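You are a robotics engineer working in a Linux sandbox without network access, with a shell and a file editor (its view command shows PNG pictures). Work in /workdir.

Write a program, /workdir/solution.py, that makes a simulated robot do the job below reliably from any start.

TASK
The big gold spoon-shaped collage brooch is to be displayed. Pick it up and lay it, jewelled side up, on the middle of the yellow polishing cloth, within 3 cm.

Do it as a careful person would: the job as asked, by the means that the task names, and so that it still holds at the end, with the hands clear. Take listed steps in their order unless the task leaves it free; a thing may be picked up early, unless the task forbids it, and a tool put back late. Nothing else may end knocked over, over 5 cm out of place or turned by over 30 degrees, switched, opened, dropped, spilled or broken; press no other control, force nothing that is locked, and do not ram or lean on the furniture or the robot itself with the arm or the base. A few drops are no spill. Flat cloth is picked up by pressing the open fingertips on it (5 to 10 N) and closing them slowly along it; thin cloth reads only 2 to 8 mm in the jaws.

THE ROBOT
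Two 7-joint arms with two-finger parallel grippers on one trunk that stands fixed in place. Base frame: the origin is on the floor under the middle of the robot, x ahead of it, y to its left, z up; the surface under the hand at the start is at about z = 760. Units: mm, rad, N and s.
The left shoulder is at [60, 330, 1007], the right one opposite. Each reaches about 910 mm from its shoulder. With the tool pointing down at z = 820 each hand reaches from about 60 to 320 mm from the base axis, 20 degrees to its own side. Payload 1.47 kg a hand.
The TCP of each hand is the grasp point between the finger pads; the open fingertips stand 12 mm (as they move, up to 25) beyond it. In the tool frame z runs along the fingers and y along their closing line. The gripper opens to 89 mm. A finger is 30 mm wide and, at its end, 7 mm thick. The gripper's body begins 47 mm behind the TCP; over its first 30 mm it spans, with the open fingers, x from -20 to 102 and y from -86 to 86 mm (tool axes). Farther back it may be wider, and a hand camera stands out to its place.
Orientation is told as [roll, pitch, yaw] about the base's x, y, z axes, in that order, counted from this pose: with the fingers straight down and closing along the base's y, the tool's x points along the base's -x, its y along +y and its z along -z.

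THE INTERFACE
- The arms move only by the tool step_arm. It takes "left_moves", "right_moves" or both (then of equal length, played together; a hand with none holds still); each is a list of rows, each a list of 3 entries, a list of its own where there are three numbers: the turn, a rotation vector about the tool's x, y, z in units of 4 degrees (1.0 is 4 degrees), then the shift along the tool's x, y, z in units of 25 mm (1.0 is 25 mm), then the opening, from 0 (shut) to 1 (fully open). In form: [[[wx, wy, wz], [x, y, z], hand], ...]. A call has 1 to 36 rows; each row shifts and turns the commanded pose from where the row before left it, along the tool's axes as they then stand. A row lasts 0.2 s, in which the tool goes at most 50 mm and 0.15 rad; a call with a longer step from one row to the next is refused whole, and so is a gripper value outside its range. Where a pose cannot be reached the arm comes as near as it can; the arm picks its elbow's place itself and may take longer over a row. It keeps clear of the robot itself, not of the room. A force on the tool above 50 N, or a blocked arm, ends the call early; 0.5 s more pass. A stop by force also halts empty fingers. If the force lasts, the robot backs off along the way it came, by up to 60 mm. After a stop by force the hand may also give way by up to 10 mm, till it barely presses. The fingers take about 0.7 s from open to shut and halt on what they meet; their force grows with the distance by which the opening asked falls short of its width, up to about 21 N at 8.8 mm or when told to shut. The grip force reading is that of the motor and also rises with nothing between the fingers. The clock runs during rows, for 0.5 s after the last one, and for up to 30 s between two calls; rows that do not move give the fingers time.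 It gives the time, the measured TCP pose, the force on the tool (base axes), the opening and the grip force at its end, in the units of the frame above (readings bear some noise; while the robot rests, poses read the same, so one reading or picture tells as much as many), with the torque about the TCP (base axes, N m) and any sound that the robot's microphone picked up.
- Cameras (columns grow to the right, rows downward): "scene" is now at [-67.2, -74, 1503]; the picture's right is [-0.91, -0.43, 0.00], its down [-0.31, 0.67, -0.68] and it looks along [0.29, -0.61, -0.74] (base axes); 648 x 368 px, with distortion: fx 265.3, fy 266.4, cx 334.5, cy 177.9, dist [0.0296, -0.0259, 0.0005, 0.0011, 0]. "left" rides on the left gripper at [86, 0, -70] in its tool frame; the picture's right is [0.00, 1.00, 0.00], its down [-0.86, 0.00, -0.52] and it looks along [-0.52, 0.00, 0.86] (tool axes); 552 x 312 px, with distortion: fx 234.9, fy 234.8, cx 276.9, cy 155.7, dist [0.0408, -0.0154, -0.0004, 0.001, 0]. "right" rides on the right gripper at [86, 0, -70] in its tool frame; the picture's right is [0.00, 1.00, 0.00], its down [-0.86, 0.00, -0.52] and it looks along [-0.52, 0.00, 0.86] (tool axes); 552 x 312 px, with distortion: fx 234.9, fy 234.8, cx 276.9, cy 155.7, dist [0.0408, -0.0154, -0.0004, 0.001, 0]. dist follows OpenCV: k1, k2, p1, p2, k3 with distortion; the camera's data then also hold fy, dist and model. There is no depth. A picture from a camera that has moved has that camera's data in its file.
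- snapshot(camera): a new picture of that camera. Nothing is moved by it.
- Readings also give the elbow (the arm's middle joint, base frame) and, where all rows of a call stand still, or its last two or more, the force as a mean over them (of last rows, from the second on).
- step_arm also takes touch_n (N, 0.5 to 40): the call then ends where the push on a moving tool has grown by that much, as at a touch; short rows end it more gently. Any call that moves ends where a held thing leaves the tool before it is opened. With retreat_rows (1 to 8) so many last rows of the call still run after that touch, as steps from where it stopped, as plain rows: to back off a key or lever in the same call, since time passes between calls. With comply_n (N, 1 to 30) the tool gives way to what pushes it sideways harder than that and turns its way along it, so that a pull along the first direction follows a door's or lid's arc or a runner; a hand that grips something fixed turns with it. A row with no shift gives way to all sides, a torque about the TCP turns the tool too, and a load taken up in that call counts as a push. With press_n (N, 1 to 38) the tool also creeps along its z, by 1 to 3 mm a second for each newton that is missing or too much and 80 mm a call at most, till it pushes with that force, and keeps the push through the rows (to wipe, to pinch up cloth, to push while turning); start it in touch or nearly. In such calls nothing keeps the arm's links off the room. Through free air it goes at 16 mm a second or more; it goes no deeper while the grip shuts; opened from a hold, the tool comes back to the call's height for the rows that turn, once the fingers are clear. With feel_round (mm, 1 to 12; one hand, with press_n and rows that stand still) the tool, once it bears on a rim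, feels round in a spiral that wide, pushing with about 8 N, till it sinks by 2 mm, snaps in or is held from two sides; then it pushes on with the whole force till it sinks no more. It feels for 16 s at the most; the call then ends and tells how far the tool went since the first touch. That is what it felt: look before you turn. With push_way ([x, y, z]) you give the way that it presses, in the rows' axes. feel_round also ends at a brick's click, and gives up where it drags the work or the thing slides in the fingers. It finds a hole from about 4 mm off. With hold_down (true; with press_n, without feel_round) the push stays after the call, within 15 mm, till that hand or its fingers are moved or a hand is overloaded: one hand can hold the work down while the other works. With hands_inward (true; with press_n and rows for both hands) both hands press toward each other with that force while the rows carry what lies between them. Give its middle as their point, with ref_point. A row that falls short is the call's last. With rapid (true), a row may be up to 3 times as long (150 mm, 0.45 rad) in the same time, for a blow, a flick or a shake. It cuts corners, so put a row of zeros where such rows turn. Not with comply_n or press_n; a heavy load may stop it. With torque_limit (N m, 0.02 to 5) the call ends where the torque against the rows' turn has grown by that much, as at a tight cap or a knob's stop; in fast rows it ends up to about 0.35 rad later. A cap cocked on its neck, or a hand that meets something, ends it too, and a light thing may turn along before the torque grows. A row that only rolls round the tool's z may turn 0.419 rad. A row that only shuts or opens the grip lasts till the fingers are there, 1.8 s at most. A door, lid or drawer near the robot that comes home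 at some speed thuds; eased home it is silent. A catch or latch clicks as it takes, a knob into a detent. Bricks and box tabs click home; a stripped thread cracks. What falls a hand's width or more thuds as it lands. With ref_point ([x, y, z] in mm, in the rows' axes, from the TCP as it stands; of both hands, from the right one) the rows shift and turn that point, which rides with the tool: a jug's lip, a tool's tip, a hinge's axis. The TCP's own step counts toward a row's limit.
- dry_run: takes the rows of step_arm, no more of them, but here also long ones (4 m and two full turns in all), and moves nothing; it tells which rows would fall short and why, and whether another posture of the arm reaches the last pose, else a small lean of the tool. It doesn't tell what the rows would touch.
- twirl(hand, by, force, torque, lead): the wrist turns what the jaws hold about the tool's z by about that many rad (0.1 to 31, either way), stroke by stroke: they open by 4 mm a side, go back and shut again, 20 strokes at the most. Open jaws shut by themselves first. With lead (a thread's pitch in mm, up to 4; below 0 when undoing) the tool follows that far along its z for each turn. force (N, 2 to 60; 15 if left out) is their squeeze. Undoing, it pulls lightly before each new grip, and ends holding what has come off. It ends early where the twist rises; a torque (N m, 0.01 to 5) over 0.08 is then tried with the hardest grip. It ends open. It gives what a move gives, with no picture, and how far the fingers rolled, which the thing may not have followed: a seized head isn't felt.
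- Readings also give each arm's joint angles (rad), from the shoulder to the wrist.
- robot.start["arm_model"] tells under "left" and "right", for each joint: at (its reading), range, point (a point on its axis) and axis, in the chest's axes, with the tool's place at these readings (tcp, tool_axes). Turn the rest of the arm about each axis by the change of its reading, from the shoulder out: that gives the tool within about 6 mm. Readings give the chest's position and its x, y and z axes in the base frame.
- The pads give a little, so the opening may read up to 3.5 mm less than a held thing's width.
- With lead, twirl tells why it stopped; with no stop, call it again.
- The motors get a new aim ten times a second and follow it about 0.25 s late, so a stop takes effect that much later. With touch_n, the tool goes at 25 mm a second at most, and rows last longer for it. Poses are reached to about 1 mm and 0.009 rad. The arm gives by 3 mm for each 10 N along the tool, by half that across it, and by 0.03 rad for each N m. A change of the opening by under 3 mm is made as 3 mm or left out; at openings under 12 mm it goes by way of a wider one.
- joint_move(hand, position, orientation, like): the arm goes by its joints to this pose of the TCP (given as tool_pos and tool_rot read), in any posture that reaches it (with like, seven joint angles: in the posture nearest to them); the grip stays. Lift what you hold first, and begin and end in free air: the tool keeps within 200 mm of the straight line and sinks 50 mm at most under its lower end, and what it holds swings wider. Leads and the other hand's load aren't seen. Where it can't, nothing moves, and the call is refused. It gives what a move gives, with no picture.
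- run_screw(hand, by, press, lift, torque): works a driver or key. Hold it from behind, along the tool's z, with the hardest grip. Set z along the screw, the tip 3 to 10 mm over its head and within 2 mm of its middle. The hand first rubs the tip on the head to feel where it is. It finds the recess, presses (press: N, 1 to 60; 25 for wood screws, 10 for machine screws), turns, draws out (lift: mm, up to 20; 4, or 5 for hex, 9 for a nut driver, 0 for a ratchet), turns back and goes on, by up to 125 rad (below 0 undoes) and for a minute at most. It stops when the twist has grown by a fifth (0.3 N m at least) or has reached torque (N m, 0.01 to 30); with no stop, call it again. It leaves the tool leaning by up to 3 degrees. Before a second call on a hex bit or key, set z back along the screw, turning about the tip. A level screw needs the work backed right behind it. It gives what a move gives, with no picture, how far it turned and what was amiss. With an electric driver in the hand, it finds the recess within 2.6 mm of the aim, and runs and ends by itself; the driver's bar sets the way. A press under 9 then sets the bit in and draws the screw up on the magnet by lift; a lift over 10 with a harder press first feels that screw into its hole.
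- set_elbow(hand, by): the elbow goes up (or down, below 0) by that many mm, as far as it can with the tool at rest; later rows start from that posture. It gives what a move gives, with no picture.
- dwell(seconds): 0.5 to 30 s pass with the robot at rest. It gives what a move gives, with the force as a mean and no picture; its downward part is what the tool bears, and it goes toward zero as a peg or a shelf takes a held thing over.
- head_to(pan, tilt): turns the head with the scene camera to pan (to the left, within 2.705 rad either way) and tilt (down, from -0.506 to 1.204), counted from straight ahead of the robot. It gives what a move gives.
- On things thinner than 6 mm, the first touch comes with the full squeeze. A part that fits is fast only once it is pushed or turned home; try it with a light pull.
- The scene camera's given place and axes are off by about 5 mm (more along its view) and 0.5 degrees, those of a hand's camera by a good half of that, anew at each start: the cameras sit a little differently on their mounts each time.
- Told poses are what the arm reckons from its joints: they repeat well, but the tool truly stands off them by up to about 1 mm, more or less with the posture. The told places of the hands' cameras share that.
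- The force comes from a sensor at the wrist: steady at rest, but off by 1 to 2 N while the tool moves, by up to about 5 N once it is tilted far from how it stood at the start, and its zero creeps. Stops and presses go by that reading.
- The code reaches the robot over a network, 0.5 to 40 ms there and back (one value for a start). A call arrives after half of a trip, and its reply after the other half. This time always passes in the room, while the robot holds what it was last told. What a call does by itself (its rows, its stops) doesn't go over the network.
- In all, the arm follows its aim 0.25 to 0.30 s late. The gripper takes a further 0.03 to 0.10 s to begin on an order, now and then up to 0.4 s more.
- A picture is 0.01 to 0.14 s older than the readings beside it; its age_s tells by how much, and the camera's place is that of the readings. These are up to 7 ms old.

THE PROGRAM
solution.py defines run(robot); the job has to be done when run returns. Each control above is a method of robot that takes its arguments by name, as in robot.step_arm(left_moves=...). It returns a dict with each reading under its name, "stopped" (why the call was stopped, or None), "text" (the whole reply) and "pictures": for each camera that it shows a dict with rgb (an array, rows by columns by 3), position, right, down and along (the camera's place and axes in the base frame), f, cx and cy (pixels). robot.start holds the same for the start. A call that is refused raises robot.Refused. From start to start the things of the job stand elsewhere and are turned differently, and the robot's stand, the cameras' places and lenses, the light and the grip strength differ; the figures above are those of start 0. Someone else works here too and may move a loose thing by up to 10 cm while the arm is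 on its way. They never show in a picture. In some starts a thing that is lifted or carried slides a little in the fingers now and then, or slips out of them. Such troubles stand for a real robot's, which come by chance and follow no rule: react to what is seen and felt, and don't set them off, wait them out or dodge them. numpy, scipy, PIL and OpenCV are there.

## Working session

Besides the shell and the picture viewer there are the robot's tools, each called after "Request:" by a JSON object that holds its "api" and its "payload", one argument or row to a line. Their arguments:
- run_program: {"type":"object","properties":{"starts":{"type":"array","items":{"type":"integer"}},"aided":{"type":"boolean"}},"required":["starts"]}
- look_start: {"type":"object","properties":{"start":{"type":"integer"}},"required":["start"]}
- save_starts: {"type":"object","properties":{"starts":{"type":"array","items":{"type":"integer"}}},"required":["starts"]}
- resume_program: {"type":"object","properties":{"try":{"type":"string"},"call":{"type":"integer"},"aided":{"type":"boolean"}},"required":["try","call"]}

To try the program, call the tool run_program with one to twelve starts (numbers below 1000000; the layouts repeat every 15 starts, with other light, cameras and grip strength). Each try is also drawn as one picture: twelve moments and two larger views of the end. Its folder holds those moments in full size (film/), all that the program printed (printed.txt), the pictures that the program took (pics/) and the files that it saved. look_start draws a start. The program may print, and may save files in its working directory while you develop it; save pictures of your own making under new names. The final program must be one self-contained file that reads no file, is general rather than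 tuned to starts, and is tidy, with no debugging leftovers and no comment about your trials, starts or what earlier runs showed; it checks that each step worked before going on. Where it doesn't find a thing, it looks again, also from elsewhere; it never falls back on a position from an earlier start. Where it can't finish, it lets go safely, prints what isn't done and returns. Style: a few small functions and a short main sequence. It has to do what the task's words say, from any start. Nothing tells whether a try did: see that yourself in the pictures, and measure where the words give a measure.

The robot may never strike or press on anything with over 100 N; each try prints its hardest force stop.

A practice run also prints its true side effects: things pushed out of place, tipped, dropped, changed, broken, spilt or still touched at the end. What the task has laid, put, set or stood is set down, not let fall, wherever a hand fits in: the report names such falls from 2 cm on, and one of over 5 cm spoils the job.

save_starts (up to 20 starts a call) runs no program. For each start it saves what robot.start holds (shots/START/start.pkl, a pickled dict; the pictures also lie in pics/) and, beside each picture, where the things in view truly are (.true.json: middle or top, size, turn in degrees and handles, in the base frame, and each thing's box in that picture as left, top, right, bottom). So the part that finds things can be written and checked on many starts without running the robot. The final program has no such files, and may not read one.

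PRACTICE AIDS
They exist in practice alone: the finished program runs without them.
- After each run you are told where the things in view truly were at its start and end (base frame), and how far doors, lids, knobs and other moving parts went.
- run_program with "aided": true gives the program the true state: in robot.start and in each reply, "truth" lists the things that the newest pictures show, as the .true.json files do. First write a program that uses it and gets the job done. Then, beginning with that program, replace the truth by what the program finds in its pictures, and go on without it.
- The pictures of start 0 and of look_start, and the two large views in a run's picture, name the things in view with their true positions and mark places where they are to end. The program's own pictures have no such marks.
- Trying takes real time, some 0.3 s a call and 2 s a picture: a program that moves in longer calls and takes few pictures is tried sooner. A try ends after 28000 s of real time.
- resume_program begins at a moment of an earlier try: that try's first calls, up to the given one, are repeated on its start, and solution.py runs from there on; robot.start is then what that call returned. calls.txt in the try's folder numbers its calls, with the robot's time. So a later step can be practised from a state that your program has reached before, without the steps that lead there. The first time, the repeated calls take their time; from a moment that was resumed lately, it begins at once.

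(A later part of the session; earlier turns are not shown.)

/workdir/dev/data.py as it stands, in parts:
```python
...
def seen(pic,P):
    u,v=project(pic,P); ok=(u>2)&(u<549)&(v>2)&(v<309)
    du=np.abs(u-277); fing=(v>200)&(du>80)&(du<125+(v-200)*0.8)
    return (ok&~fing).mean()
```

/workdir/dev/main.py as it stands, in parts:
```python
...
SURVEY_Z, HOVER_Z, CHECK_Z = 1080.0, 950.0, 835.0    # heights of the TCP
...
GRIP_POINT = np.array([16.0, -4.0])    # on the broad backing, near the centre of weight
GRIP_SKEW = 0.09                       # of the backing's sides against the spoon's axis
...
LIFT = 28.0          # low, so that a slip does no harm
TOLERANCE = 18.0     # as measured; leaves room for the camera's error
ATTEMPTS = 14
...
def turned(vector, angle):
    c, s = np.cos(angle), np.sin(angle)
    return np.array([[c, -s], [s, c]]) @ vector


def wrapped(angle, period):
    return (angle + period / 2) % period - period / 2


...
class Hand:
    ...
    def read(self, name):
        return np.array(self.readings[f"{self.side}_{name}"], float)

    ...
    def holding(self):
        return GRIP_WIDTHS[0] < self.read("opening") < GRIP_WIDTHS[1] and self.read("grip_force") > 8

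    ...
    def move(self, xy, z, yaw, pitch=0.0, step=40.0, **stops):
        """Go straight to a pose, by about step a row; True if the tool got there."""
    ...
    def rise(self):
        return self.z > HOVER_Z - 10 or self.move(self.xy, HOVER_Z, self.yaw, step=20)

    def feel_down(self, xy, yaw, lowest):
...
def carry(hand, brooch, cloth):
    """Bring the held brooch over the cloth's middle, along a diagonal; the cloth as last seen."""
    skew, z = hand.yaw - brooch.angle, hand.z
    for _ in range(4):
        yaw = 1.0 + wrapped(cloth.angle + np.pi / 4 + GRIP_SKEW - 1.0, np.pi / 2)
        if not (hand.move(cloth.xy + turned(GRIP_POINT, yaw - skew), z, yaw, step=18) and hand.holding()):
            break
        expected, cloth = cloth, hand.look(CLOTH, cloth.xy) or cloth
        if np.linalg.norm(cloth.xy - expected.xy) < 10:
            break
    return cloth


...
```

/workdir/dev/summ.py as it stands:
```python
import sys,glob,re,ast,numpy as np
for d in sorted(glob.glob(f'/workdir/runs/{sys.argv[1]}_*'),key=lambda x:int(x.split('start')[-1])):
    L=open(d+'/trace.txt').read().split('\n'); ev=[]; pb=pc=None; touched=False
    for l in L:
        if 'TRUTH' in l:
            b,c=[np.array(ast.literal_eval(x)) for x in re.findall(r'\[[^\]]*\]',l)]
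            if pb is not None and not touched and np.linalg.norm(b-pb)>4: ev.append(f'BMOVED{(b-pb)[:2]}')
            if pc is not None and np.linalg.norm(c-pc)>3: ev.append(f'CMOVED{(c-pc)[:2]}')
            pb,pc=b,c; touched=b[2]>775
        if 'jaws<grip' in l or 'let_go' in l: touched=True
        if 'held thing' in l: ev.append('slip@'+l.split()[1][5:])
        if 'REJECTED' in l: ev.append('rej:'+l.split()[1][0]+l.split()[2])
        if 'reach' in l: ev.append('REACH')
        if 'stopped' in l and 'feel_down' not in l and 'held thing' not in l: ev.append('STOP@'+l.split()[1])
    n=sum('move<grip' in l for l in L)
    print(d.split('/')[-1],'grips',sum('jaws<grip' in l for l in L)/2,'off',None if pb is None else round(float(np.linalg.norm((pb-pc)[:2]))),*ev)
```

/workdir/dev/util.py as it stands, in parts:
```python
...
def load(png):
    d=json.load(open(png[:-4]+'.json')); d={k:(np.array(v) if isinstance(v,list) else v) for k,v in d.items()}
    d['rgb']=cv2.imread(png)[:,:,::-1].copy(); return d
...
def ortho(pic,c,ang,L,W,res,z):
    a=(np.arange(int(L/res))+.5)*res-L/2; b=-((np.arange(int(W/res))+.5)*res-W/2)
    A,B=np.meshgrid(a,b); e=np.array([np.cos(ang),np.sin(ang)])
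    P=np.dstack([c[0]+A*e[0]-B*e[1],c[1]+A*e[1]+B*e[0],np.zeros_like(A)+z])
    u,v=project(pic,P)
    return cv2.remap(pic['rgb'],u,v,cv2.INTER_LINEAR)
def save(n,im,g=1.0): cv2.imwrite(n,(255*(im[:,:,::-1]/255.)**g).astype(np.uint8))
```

```bash
cd /workdir && ls runs | tail -40 && python3 dev/summ.py 009; cat runs/009_start2/trace.txt | cut -c1-220
```

```text
002_start7
003_start7
004_start0
004_start10
004_start13
004_start2
004_start7
004_start9
008_start16
008_start20
008_start9
009_start17
009_start18
009_start19
009_start2
009_start21
009_start23
009_start26
009_start27
009_start28
009_start29
009_start2 grips 2.0 off 3 rej:b0.3 slip@rise
009_start17 grips 1.0 off 7 rej:b0.08
009_start18 grips 1.0 off 5
009_start19 grips 1.0 off 3
009_start21 grips 1.0 off 2
009_start23 grips 1.0 off 6 rej:b0.3
009_start26 grips 1.0 off 4 rej:b0.2
009_start27 grips 1.0 off 2
009_start28 grips 1.0 off 3 rej:b0.23
009_start29 grips 1.0 off 3
2.2 move<_run_code [400.1, 260.9, 1079.7] [-0.002, 0.0] Fz 0.1 open 89.0 0.1 j7 -2.915 elb 1294  
3.7 move<search [380.0, -330.1, 1080.2] [0.199, 0.301] Fz 0.0 open 89.0 0.1 j7 2.55 elb 1280  
   TRUTH [729.0, -432.0, 770.0] 0.39 tilt 0 cloth [400.0, -301.0, 761.0]
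   FIND cloth 0.94 [ 400. -304.] 0.1 
5.6 move<look_closely [375.8, -310.8, 950.4] [0.005, 0.3] Fz -0.2 open 89.0 0.1 j7 2.468 elb 1256  
   TRUTH [729.0, -432.0, 770.0] 0.39 tilt 0 cloth [400.0, -301.0, 761.0]
   FIND cloth 0.94 [ 400. -304.] 0.1 
7.1 move<search [379.5, -330.4, 1079.5] [0.192, 0.3] Fz 0.1 open 89.0 0.0 j7 2.545 elb 1279  
   TRUTH [729.0, -432.0, 770.0] 0.39 tilt 0 cloth [400.0, -301.0, 761.0]
   FIND brooch 0.3 [ 724. -432.] 0.3 REJECTED
12.0 move<search [619.6, -330.9, 1080.4] [0.206, 0.297] Fz 0.2 open 89.0 0.1 j7 3.051 elb 1218  
   TRUTH [729.0, -432.0, 770.0] 0.39 tilt 0 cloth [400.0, -301.0, 761.0]
   FIND brooch 0.82 [ 728. -436.] 0.35 
15.5 move<look_closely [705.4, -444.9, 950.7] [-0.002, 0.442] Fz 0.4 open 89.0 0.0 j7 2.752 elb 1180  
   TRUTH [729.0, -432.0, 770.0] 0.39 tilt 0 cloth [400.0, -301.0, 761.0]
   FIND brooch 0.8 [ 728. -434.] 0.38 
18.4 jaws<straddle [706.0, -444.9, 948.6] [-0.005, 0.44] Fz 0.1 open 64.0 0.1 j7 2.756 elb 1181  
19.4 move<straddle [744.7, -431.7, 950.0] [-0.002, 0.461] Fz 0.2 open 64.0 0.1 j7 2.684 elb 1121  
24.7 move<straddle [744.4, -431.7, 834.4] [0.0, 0.469] Fz -0.2 open 64.0 0.0 j7 2.758 elb 1118  
   TRUTH [729.0, -432.0, 770.0] 0.39 tilt 0 cloth [400.0, -301.0, 761.0]
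   FIND brooch 0.75 [ 728. -432.] 0.38 
28.1 move<straddle [744.5, -430.2, 793.0] [0.0, 0.469] Fz 0.4 open 64.0 0.1 j7 2.77 elb 1105  
30.6 move<feel_down [744.3, -430.5, 781.6] [0.0, 0.461] Fz 0.9 open 64.0 0.2 j7 2.777 elb 1100 stopped in row 10 (right hand): the force on the tool changed by as much as 
31.4 move<grip [744.1, -430.4, 785.5] [0.0, 0.461] Fz -0.1 open 64.0 0.2 j7 2.777 elb 1103  
33.5 jaws<grip [744.1, -429.6, 785.9] [0.0, 0.462] Fz 0.1 open 38.7 20.6 j7 2.775 elb 1103  
34.5 jaws<grip [744.1, -429.6, 785.9] [0.0, 0.462] Fz 0.2 open 38.7 20.8 j7 2.775 elb 1103  
36.0 move<grip [744.4, -430.1, 814.6] [0.0, 0.462] Fz 0.1 open 38.4 0.9 j7 2.763 elb 1114  
36.6 move<rise [744.6, -430.4, 819.5] [-0.002, 0.462] Fz 0.1 open 0.0 17.6 j7 2.761 elb 1115 stopped in row 1 (right hand): the held thing left the tool; the commanded  
38.5 jaws<let_go [744.4, -430.2, 819.5] [-0.002, 0.462] Fz 0.1 open 89.0 0.0 j7 2.761 elb 1115  
40.7 move<look_closely [705.4, -445.0, 948.6] [-0.002, 0.462] Fz 0.2 open 89.0 0.0 j7 2.724 elb 1183  
   TRUTH [729.0, -423.0, 770.0] 0.41 tilt 0 cloth [400.0, -301.0, 761.0]
   FIND brooch 0.78 [ 728. -426.] 0.38 
43.6 jaws<straddle [705.4, -445.1, 949.7] [-0.002, 0.462] Fz 0.1 open 64.0 0.0 j7 2.724 elb 1183  
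44.5 move<straddle [744.2, -424.4, 950.0] [0.001, 0.469] Fz 0.2 open 64.0 0.1 j7 2.684 elb 1125  
49.9 move<straddle [744.0, -424.4, 834.6] [0.005, 0.463] Fz -0.1 open 64.0 0.0 j7 2.768 elb 1120  
   TRUTH [729.0, -423.0, 770.0] 0.41 tilt 0 cloth [400.0, -301.0, 761.0]
   FIND brooch 0.78 [ 730. -424.] 0.38 
53.2 move<straddle [747.4, -421.8, 792.5] [-0.001, 0.465] Fz 0.1 open 64.0 0.1 j7 2.772 elb 1103  
55.9 move<feel_down [746.6, -422.1, 781.5] [-0.002, 0.463] Fz 0.4 open 64.0 0.4 j7 2.773 elb 1100 stopped in row 11 (right hand): the force on the tool changed by as much as 
56.6 move<grip [746.3, -422.1, 785.4] [0.0, 0.464] Fz -0.3 open 64.0 0.1 j7 2.78 elb 1104  
58.8 jaws<grip [746.4, -421.8, 786.0] [0.0, 0.464] Fz 0.0 open 38.4 20.1 j7 2.78 elb 1104  
59.8 jaws<grip [746.4, -421.8, 786.0] [0.0, 0.464] Fz 0.1 open 38.4 20.1 j7 2.78 elb 1104  
61.3 move<grip [746.5, -422.1, 813.7] [0.003, 0.464] Fz -0.4 open 38.4 20.4 j7 2.765 elb 1112  
65.9 move<carry [412.9, -294.9, 813.9] [-0.002, 0.967] Fz -0.6 open 38.4 20.4 j7 2.009 elb 1297  
   TRUTH [400.0, -305.0, 798.0] 0.88 tilt 1 cloth [400.0, -301.0, 761.0]
   FIND cloth 0.51 [ 402. -304.] 0.1 
70.7 move<feel_down [412.8, -293.6, 785.9] [-0.002, 0.976] Fz -0.5 open 38.4 20.1 j7 2.232 elb 1300 stopped in row 21 (right hand): the force on the tool changed by as much as 
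72.8 jaws<let_go [412.9, -293.8, 785.7] [-0.002, 0.976] Fz -0.2 open 62.4 0.1 j7 2.246 elb 1300  
75.2 move<rise [412.2, -293.6, 951.3] [0.0, 0.974] Fz -0.1 open 62.4 0.1 j7 1.868 elb 1270  
76.5 jaws<let_go [412.5, -293.5, 950.3] [0.0, 0.974] Fz 0.2 open 89.0 0.1 j7 1.868 elb 1270  
77.3 move<look_closely [387.8, -324.9, 950.5] [-0.003, 0.976] Fz 0.0 open 89.0 0.1 j7 1.773 elb 1263  
   TRUTH [400.0, -304.0, 770.0] 0.88 tilt 0 cloth [401.0, -301.0, 761.0]
   FIND cloth 0.61 [ 400. -304.] 0.1 
78.2 move<look_closely [399.3, -315.5, 950.3] [0.0, 0.965] Fz -0.1 open 89.0 0.1 j7 1.819 elb 1267  
   TRUTH [400.0, -304.0, 770.0] 0.88 tilt 0 cloth [401.0, -301.0, 761.0]
   FIND brooch 0.86 [ 397. -305.] 0.9 
```

```bash
cd /workdir && ls runs/009_start2 runs/009_start2/film runs/009_start2/pics | head -80; cat runs/009_start2/calls.txt | cut -c1-160 | head -50; python3 -c "
import json
for t in json.load(open('shots/2/pics/000_scene.true.json')): print(t)" | cut -c1-250
```

```text
runs/009_start2:
calls.txt
film
film.png
pics
printed.txt
solution.py
trace.txt
views.pkl

runs/009_start2/film:
00_0s.png
01_6s.png
02_12s.png
03_25s.png
04_31s.png
05_36s.png
06_44s.png
07_50s.png
08_56s.png
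09_71s.png
10_77s.png
11_78s.png

runs/009_start2/pics:
000_left.json
000_left.png
000_right.json
000_right.png
000_scene.json
000_scene.png
003_right.json
003_right.png
006_right.json
006_right.png
008_right.json
008_right.png
011_right.json
011_right.png
013_right.json
013_right.png
019_right.json
019_right.png
031_right.json
031_right.png
037_right.json
037_right.png
047_right.json
047_right.png
055_right.json
055_right.png
057_right.json
057_right.png
1 2.2 s step_arm
2 3.7 s step_arm
3 3.8 s snapshot
4 5.6 s step_arm
5 5.6 s snapshot
6 7.1 s step_arm
7 7.1 s snapshot
8 12.0 s step_arm
9 12.1 s snapshot
10 15.5 s step_arm
11 15.6 s snapshot
12 18.4 s step_arm
13 19.4 s step_arm
14 24.7 s step_arm
15 24.7 s snapshot
16 28.1 s step_arm
17 30.6 s step_arm
18 31.4 s step_arm
19 33.5 s step_arm
20 34.5 s step_arm
21 36.0 s step_arm
22 36.6 s step_arm
23 38.5 s step_arm
24 40.7 s step_arm
25 40.7 s snapshot
26 43.6 s step_arm
27 44.5 s step_arm
28 49.9 s step_arm
29 49.9 s snapshot
30 53.2 s step_arm
31 55.9 s step_arm
32 56.6 s step_arm
33 58.8 s step_arm
34 59.8 s step_arm
35 61.3 s step_arm
36 65.9 s step_arm
37 65.9 s snapshot
38 70.7 s step_arm
39 72.8 s step_arm
40 75.2 s step_arm
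41 76.5 s step_arm
42 77.3 s step_arm
43 77.3 s snapshot
44 78.2 s step_arm
45 78.2 s snapshot
time_s
things
```

View /workdir/runs/009_start2/film.png

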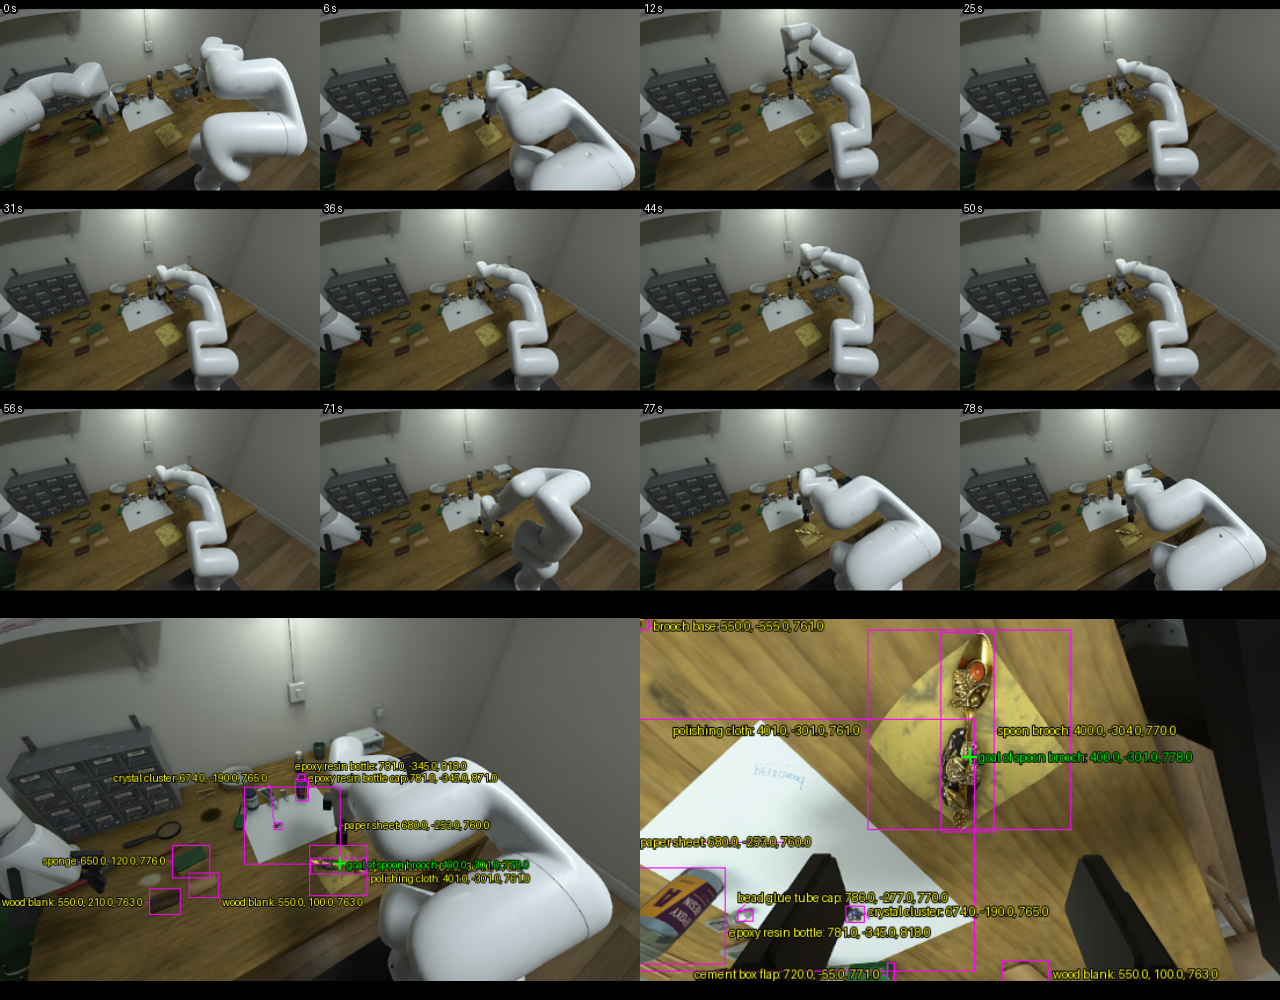

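```bash
cd /workdir && python3 -c "
import json
for s in range(15):
  print('---',s)
  T={}
  for cam in ('scene','right','left'):
    for t in json.load(open(f'shots/{s}/pics/000_{cam}.true.json'))['things']: T[t['name']]=t
  for n,t in T.items(): print('  ',n, t.get('centre') or t.get('top'), t.get('size'), t.get('yaw'))
" | head -60
```

```text
--- 0
   spoon brooch [677.0, -492.0, 770.0] [82.0, 175.0, 20.0] -90.0
   polishing cloth [350.0, -351.0, 761.0] None None
   wood blank [500.0, 160.0, 763.0] [80.0, 56.0, 6.0] -94.0
   sponge [600.0, 70.0, 776.0] None None
   cement box flap [670.0, -104.0, 771.0] None None
   brooch base [503.0, -685.0, 761.0] [57.0, 57.0, 2.0] -77.0
   crystal cluster [624.0, -240.0, 765.0] [36.0, 27.0, 9.0] -90.0
   cement box [717.0, -128.0, 783.0] [104.0, 22.0, 46.0] -27.0
   paper sheet [630.0, -302.0, 760.0] None None
   glue jar lid [770.0, -187.0, 838.0] [50.0, 50.0, 14.0] -52.0
   cabochon [601.0, -612.0, 768.0] [25.0, 18.0, 6.0] -162.0
   white glue jar [770.0, -187.0, 801.0] [50.0, 50.0, 82.0] -52.0
   glue brush [685.0, 130.0, 765.0] [160.0, 11.0, 11.0] -82.0
   craft glue tube cap [724.0, -273.0, 782.0] [18.0, 18.0, 20.0] -87.0
--- 1
   spoon brooch [619.0, -455.0, 770.0] [82.0, 175.0, 20.0] -90.0
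   polishing cloth [350.0, -301.0, 761.0] None None
   wood blank [500.0, 210.0, 763.0] [80.0, 56.0, 6.0] -94.0
   cement box flap [670.0, -54.0, 771.0] None None
   crystal cluster [624.0, -190.0, 765.0] [36.0, 27.0, 9.0] -90.0
   sponge [600.0, 120.0, 776.0] None None
   cement box [717.0, -78.0, 783.0] [104.0, 22.0, 46.0] -27.0
   paper sheet [630.0, -252.0, 760.0] None None
   glue jar lid [770.0, -137.0, 838.0] [50.0, 50.0, 14.0] -52.0
   brooch base [503.0, -635.0, 761.0] [57.0, 57.0, 2.0] -77.0
   craft glue tube cap [724.0, -223.0, 782.0] [18.0, 18.0, 20.0] -87.0
   white glue jar [770.0, -137.0, 801.0] [50.0, 50.0, 82.0] -52.0
   glue brush [685.0, 180.0, 765.0] [160.0, 11.0, 11.0] -82.0
   epoxy resin bottle cap [731.0, -348.0, 871.0] [28.0, 28.0, 16.0] -88.0
--- 2
   spoon brooch [729.0, -432.0, 770.0] [82.0, 175.0, 20.0] -90.0
   polishing cloth [400.0, -301.0, 761.0] None None
   wood blank [550.0, 210.0, 763.0] [80.0, 56.0, 6.0] -94.0
   sponge [650.0, 120.0, 776.0] None None
   brooch base [556.0, -715.0, 761.0] [57.0, 57.0, 2.0] -64.0
   cement box flap [720.0, -54.0, 771.0] None None
   crystal cluster [674.0, -190.0, 765.0] [36.0, 27.0, 9.0] -90.0
   cement box [767.0, -78.0, 783.0] [104.0, 22.0, 46.0] -27.0
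   cabochon [651.0, -562.0, 768.0] [25.0, 18.0, 6.0] -162.0
   glue brush [735.0, 180.0, 765.0] [160.0, 11.0, 11.0] -82.0
   glue jar lid [820.0, -137.0, 838.0] [50.0, 50.0, 14.0] -52.0
   metal leaf [648.0, -615.0, 767.0] [34.0, 21.0, 4.0] 66.0
   paper sheet [680.0, -252.0, 760.0] None None
--- 3
   spoon brooch [511.0, -484.0, 770.0] [82.0, 175.0, 20.0] -90.0
   polishing cloth [350.0, -351.0, 761.0] None None
   wood blank [500.0, 160.0, 763.0] [80.0, 56.0, 6.0] -94.0
   sponge [600.0, 70.0, 776.0] None None
   brooch base [503.0, -685.0, 761.0] [57.0, 57.0, 2.0] -77.0
   cement box flap [670.0, -104.0, 771.0] None None
   cabochon [601.0, -612.0, 768.0] [25.0, 18.0, 6.0] -162.0
   epoxy resin bottle cap [731.0, -398.0, 871.0] [28.0, 28.0, 16.0] -88.0
   crystal cluster [624.0, -240.0, 765.0] [36.0, 27.0, 9.0] -90.0
   cement box [717.0, -128.0, 783.0] [104.0, 22.0, 46.0] -27.0
   metal leaf [652.0, -620.0, 767.0] [34.0, 21.0, 4.0] 143.0
   paper sheet [630.0, -302.0, 760.0] None None
   epoxy resin bottle [731.0, -398.0, 818.0] [49.0, 49.0, 116.0] -88.0
--- 4
   spoon brooch [509.0, -95.0, 770.0] [82.0, 175.0, 20.0] -90.0Exception ignored on flushing sys.stdout:
BrokenPipeError: [Errno 32] Broken pipe
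```

```bash
cd /workdir && cat > dev/geo.py <<'EOF'
import json,glob,numpy as np
ALL={}
B=[]
for s in range(15):
  T={}
  for r in range(5):
    for cam in ('scene','right','left'):
      for t in json.load(open(f'shots/{s+15*r}/pics/000_{cam}.true.json'))['things']: T[t['name']]=t
  c=np.array(T['polishing cloth']['centre']); off=c-np.array([350,-301,761])
  for n,t in T.items():
    p=np.array(t.get('centre') or t.get('top'))-off
    ALL.setdefault(n,[]).append((p,t.get('size'),t.get('yaw')))
  B.append(np.array(T['spoon brooch']['centre'])-off)
if __name__=='__main__':
  for n,v in ALL.items():
    P=np.array([x[0] for x in v]); print(n,len(v),np.round(np.median(P,0)),'spread',np.round(np.ptp(P,axis=0)),v[0][1],v[0][2])
  for i,b in enumerate(B): print(i,b)
EOF
python3 dev/geo.py; cat dev/util.py
```

```text
spoon brooch 15 [ 557. -396.  770.] spread [282. 384.   0.] [82.0, 175.0, 20.0] -90.0
polishing cloth 15 [ 350. -301.  761.] spread [0. 0. 0.] None None
wood blank 15 [500. 210. 763.] spread [0. 0. 0.] [80.0, 56.0, 6.0] -94.0
sponge 15 [600. 120. 776.] spread [0. 0. 0.] None None
cement box flap 15 [670. -54. 771.] spread [0. 0. 1.] None None
brooch base 15 [ 503. -635.  761.] spread [  6. 160.   0.] [57.0, 57.0, 2.0] -77.0
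crystal cluster 15 [ 624. -190.  765.] spread [0. 0. 0.] [36.0, 27.0, 9.0] -90.0
cement box 15 [717. -78. 783.] spread [0. 0. 1.] [104.0, 22.0, 46.0] -27.0
paper sheet 15 [ 630. -252.  760.] spread [0. 0. 0.] None None
glue jar lid 15 [ 770. -137.  838.] spread [0. 0. 0.] [50.0, 50.0, 14.0] -52.0
cabochon 15 [ 601. -562.  768.] spread [52. 55.  0.] [25.0, 18.0, 6.0] -162.0
white glue jar 15 [ 770. -137.  801.] spread [0. 0. 0.] [50.0, 50.0, 82.0] -52.0
glue brush 15 [685. 180. 765.] spread [0. 0. 0.] [160.0, 11.0, 11.0] -82.0
craft glue tube cap 12 [ 724. -223.  782.] spread [0. 0. 0.] [18.0, 18.0, 20.0] -87.0
metal leaf 15 [ 652. -570.  767.] spread [54. 45.  0.] [34.0, 21.0, 4.0] 143.0
epoxy resin bottle cap 13 [ 731. -348.  871.] spread [0. 0. 0.] [28.0, 28.0, 16.0] -88.0
scalloped plaque 11 [807.  24. 762.] spread [0. 0. 0.] [85.0, 86.0, 4.0] -90.0
rhinestone 10 [ 600. -665.  769.] spread [0. 0. 0.] [19.0, 19.0, 8.0] 174.0
bezel cup 2 [ 493. -794.  762.] spread [0. 0. 0.] [34.0, 41.0, 5.0] -70.0
epoxy resin bottle 7 [ 731. -348.  818.] spread [0. 0. 0.] [49.0, 49.0, 116.0] -88.0
ring 3 [ 704. -564.  767.] spread [0. 0. 0.] [20.0, 20.0, 5.0] 148.0
pearl flower 2 [ 654. -669.  768.] spread [0. 0. 0.] [25.0, 25.0, 6.0] 23.0
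findings tray 1 [ 655. -665.  769.] spread [0. 0. 0.] [270.0, 180.0, 18.0] -90.0
magnifying glass 6 [790. 230. 769.] spread [0. 0. 0.] [190.0, 83.0, 18.0] -86.0
bead glue tube cap 1 [ 736. -277.  770.] spread [0. 0. 0.] [11.0, 11.0, 16.0] -96.0
0 [ 677. -442.  770.]
1 [ 618. -455.  770.]
2 [ 680. -432.  770.]
3 [ 512. -434.  770.]
4 [509. -95. 770.]
5 [ 540. -113.  770.]
6 [ 418. -164.  770.]
7 [ 525. -315.  770.]
8 [ 623. -430.  770.]
9 [557. -71. 770.]
10 [ 439. -173.  770.]
11 [ 586. -415.  770.]
12 [ 585. -396.  770.]
13 [ 700. -437.  770.]
14 [ 538. -116.  770.]
import numpy as np, cv2, json, glob, pickle
def load(png):
    d=json.load(open(png[:-4]+'.json')); d={k:(np.array(v) if isinstance(v,list) else v) for k,v in d.items()}
    d['rgb']=cv2.imread(png)[:,:,::-1].copy(); return d
def project(pic,P):
    d=P-pic['position']; z=d@pic['along']; zz=np.maximum(z,1e-3)
    x=d@pic['right']/zz; y=d@pic['down']/zz
    k1,k2,p1,p2,k3=pic['dist']; r=x*x+y*y; g=1+k1*r+k2*r*r+k3*r**3
    u=pic['f']*(x*g+2*p1*x*y+p2*(r+2*x*x))+pic['cx']; v=pic['fy']*(y*g+p1*(r+2*y*y)+2*p2*x*y)+pic['cy']
    ok=(z>1)&(r<2.6)
    return np.where(ok,u,-99).astype(np.float32),np.where(ok,v,-99).astype(np.float32)
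def ortho(pic,c,ang,L,W,res,z):
    a=(np.arange(int(L/res))+.5)*res-L/2; b=-((np.arange(int(W/res))+.5)*res-W/2)
    A,B=np.meshgrid(a,b); e=np.array([np.cos(ang),np.sin(ang)])
    P=np.dstack([c[0]+A*e[0]-B*e[1],c[1]+A*e[1]+B*e[0],np.zeros_like(A)+z])
    u,v=project(pic,P)
    return cv2.remap(pic['rgb'],u,v,cv2.INTER_LINEAR)
def save(n,im,g=1.0): cv2.imwrite(n,(255*(im[:,:,::-1]/255.)**g).astype(np.uint8))
```

```bash
cd /workdir && cat > dev/plan.py <<'EOF'
import sys; sys.path.insert(0,'dev')
import pickle, numpy as np, cv2
from util import *
from geo import B
V=pickle.load(open('runs/009_start2/views.pkl','rb'))
pic=V[3]['pic']
res=0.7; c=np.array([620,-330.]); L,W=700,800
im=ortho(pic,c,0,L,W,res,760).copy()
im=(255*(im/255.)**0.7).astype(np.uint8)
def px(p): return (int((p[0]-c[0]+L/2)/res), int((W/2-(p[1]-c[1]))/res))
e=np.array([np.cos(.39),np.sin(.39)])
for i,b in enumerate(B):
    p=b[:2]+[50,0]
    cv2.line(im,px(p-92*e),px(p+98*e),(0,255,255),1); cv2.putText(im,str(i),px(p),0,0.5,(255,0,0),2)
cv2.circle(im,px((781,-348)),int(24.5/res),(255,0,255),2)
cv2.circle(im,px((820,-137)),int(25/res),(255,0,255),2)
save('dev/plan.png',im)
EOF
python3 dev/plan.py
```

```text
(no output)
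```

View /workdir/dev/plan.png

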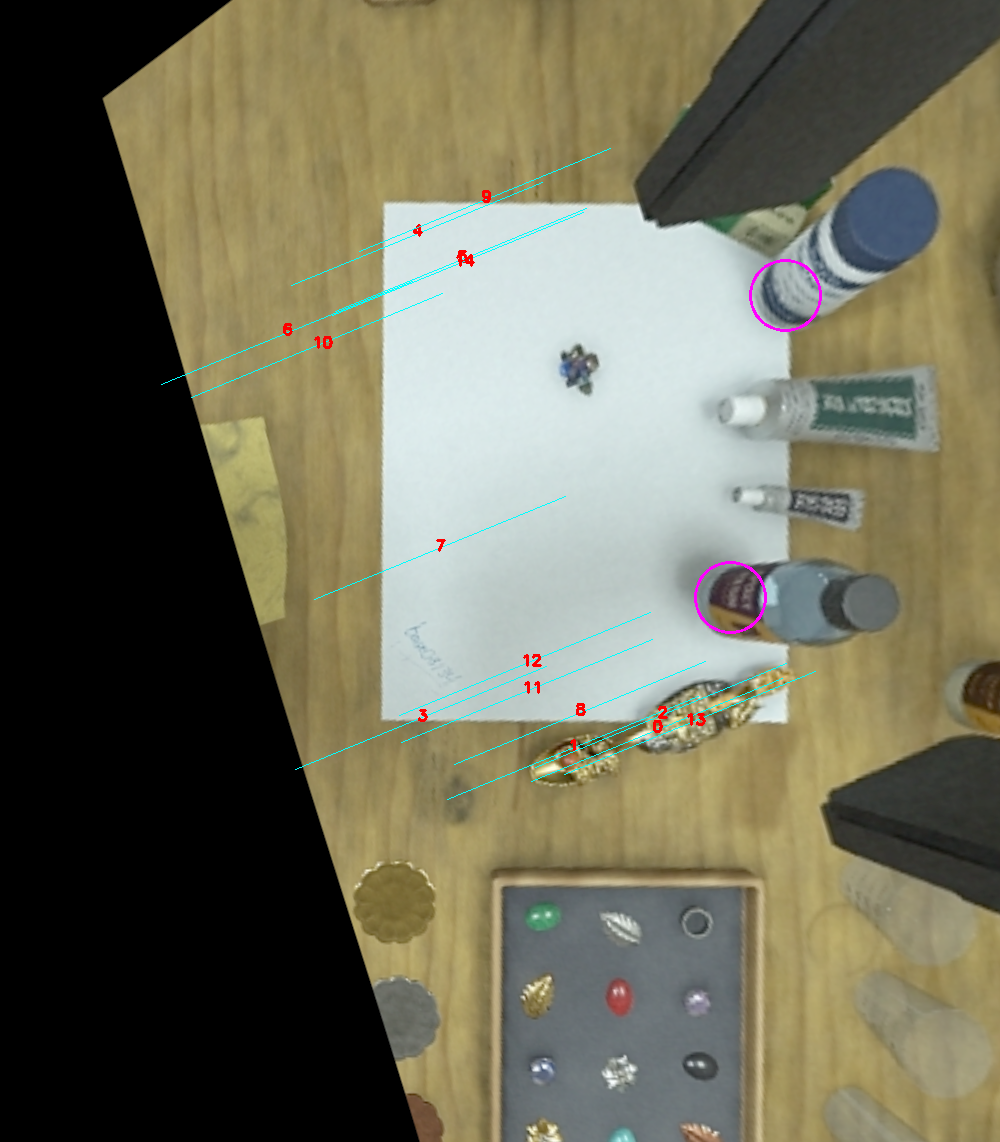

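```bash
cd /workdir && python3 - <<'EOF'
s=open('dev/main.py').read()
s=s.replace('''        return self.z > HOVER_Z - 10 or self.move(self.xy, HOVER_Z, self.yaw, step=20)
''','''        """Go straight up, out from between the things on the bench, also after a stop."""
        return any(self.z > HOVER_Z - 10 or self.move(self.xy, HOVER_Z, self.yaw, step=20) for _ in range(3))
''')
s=s.replace('''    """Bring the held brooch over the cloth's middle, along a diagonal; the cloth as last seen."""
    skew, z = hand.yaw - brooch.angle, hand.z
    for _ in range(4):
        yaw = 1.0 + wrapped(cloth.angle + np.pi / 4 + GRIP_SKEW - 1.0, np.pi / 2)
        if not (hand.move(cloth.xy + turned(GRIP_POINT, yaw - skew), z, yaw, step=18) and hand.holding()):
            break
''','''    """Draw the brooch out lengthwise and bring it over the cloth's diagonal; the cloth as last seen."""
    skew, z, axis = hand.yaw - brooch.angle, hand.z, turned([1, 0], brooch.angle)
    hand.move(hand.xy + axis * np.clip((cloth.xy - brooch.xy) @ axis, -DRAW, DRAW), z, hand.yaw, step=18)
    for _ in range(4):
        yaw = 1.0 + wrapped(cloth.angle + np.pi / 4 + GRIP_SKEW - 1.0, np.pi / 2)
        xy = cloth.xy + turned(GRIP_POINT, yaw - skew)
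        if not (hand.holding() and hand.move(xy, z, yaw, step=18)):
            break
''')
s=s.replace('''TOLERANCE = 18.0 ''','''DRAW = 100.0         # lengthwise, clear of its neighbours, before the brooch goes sideways
TOLERANCE = 18.0 ''')
open('dev/main.py','w').write(s)
EOF
cat dev/main.py dev/wrap.py > solution.py; python3 -c "import ast;ast.parse(open('solution.py').read())"
```

```text
(no output)
```

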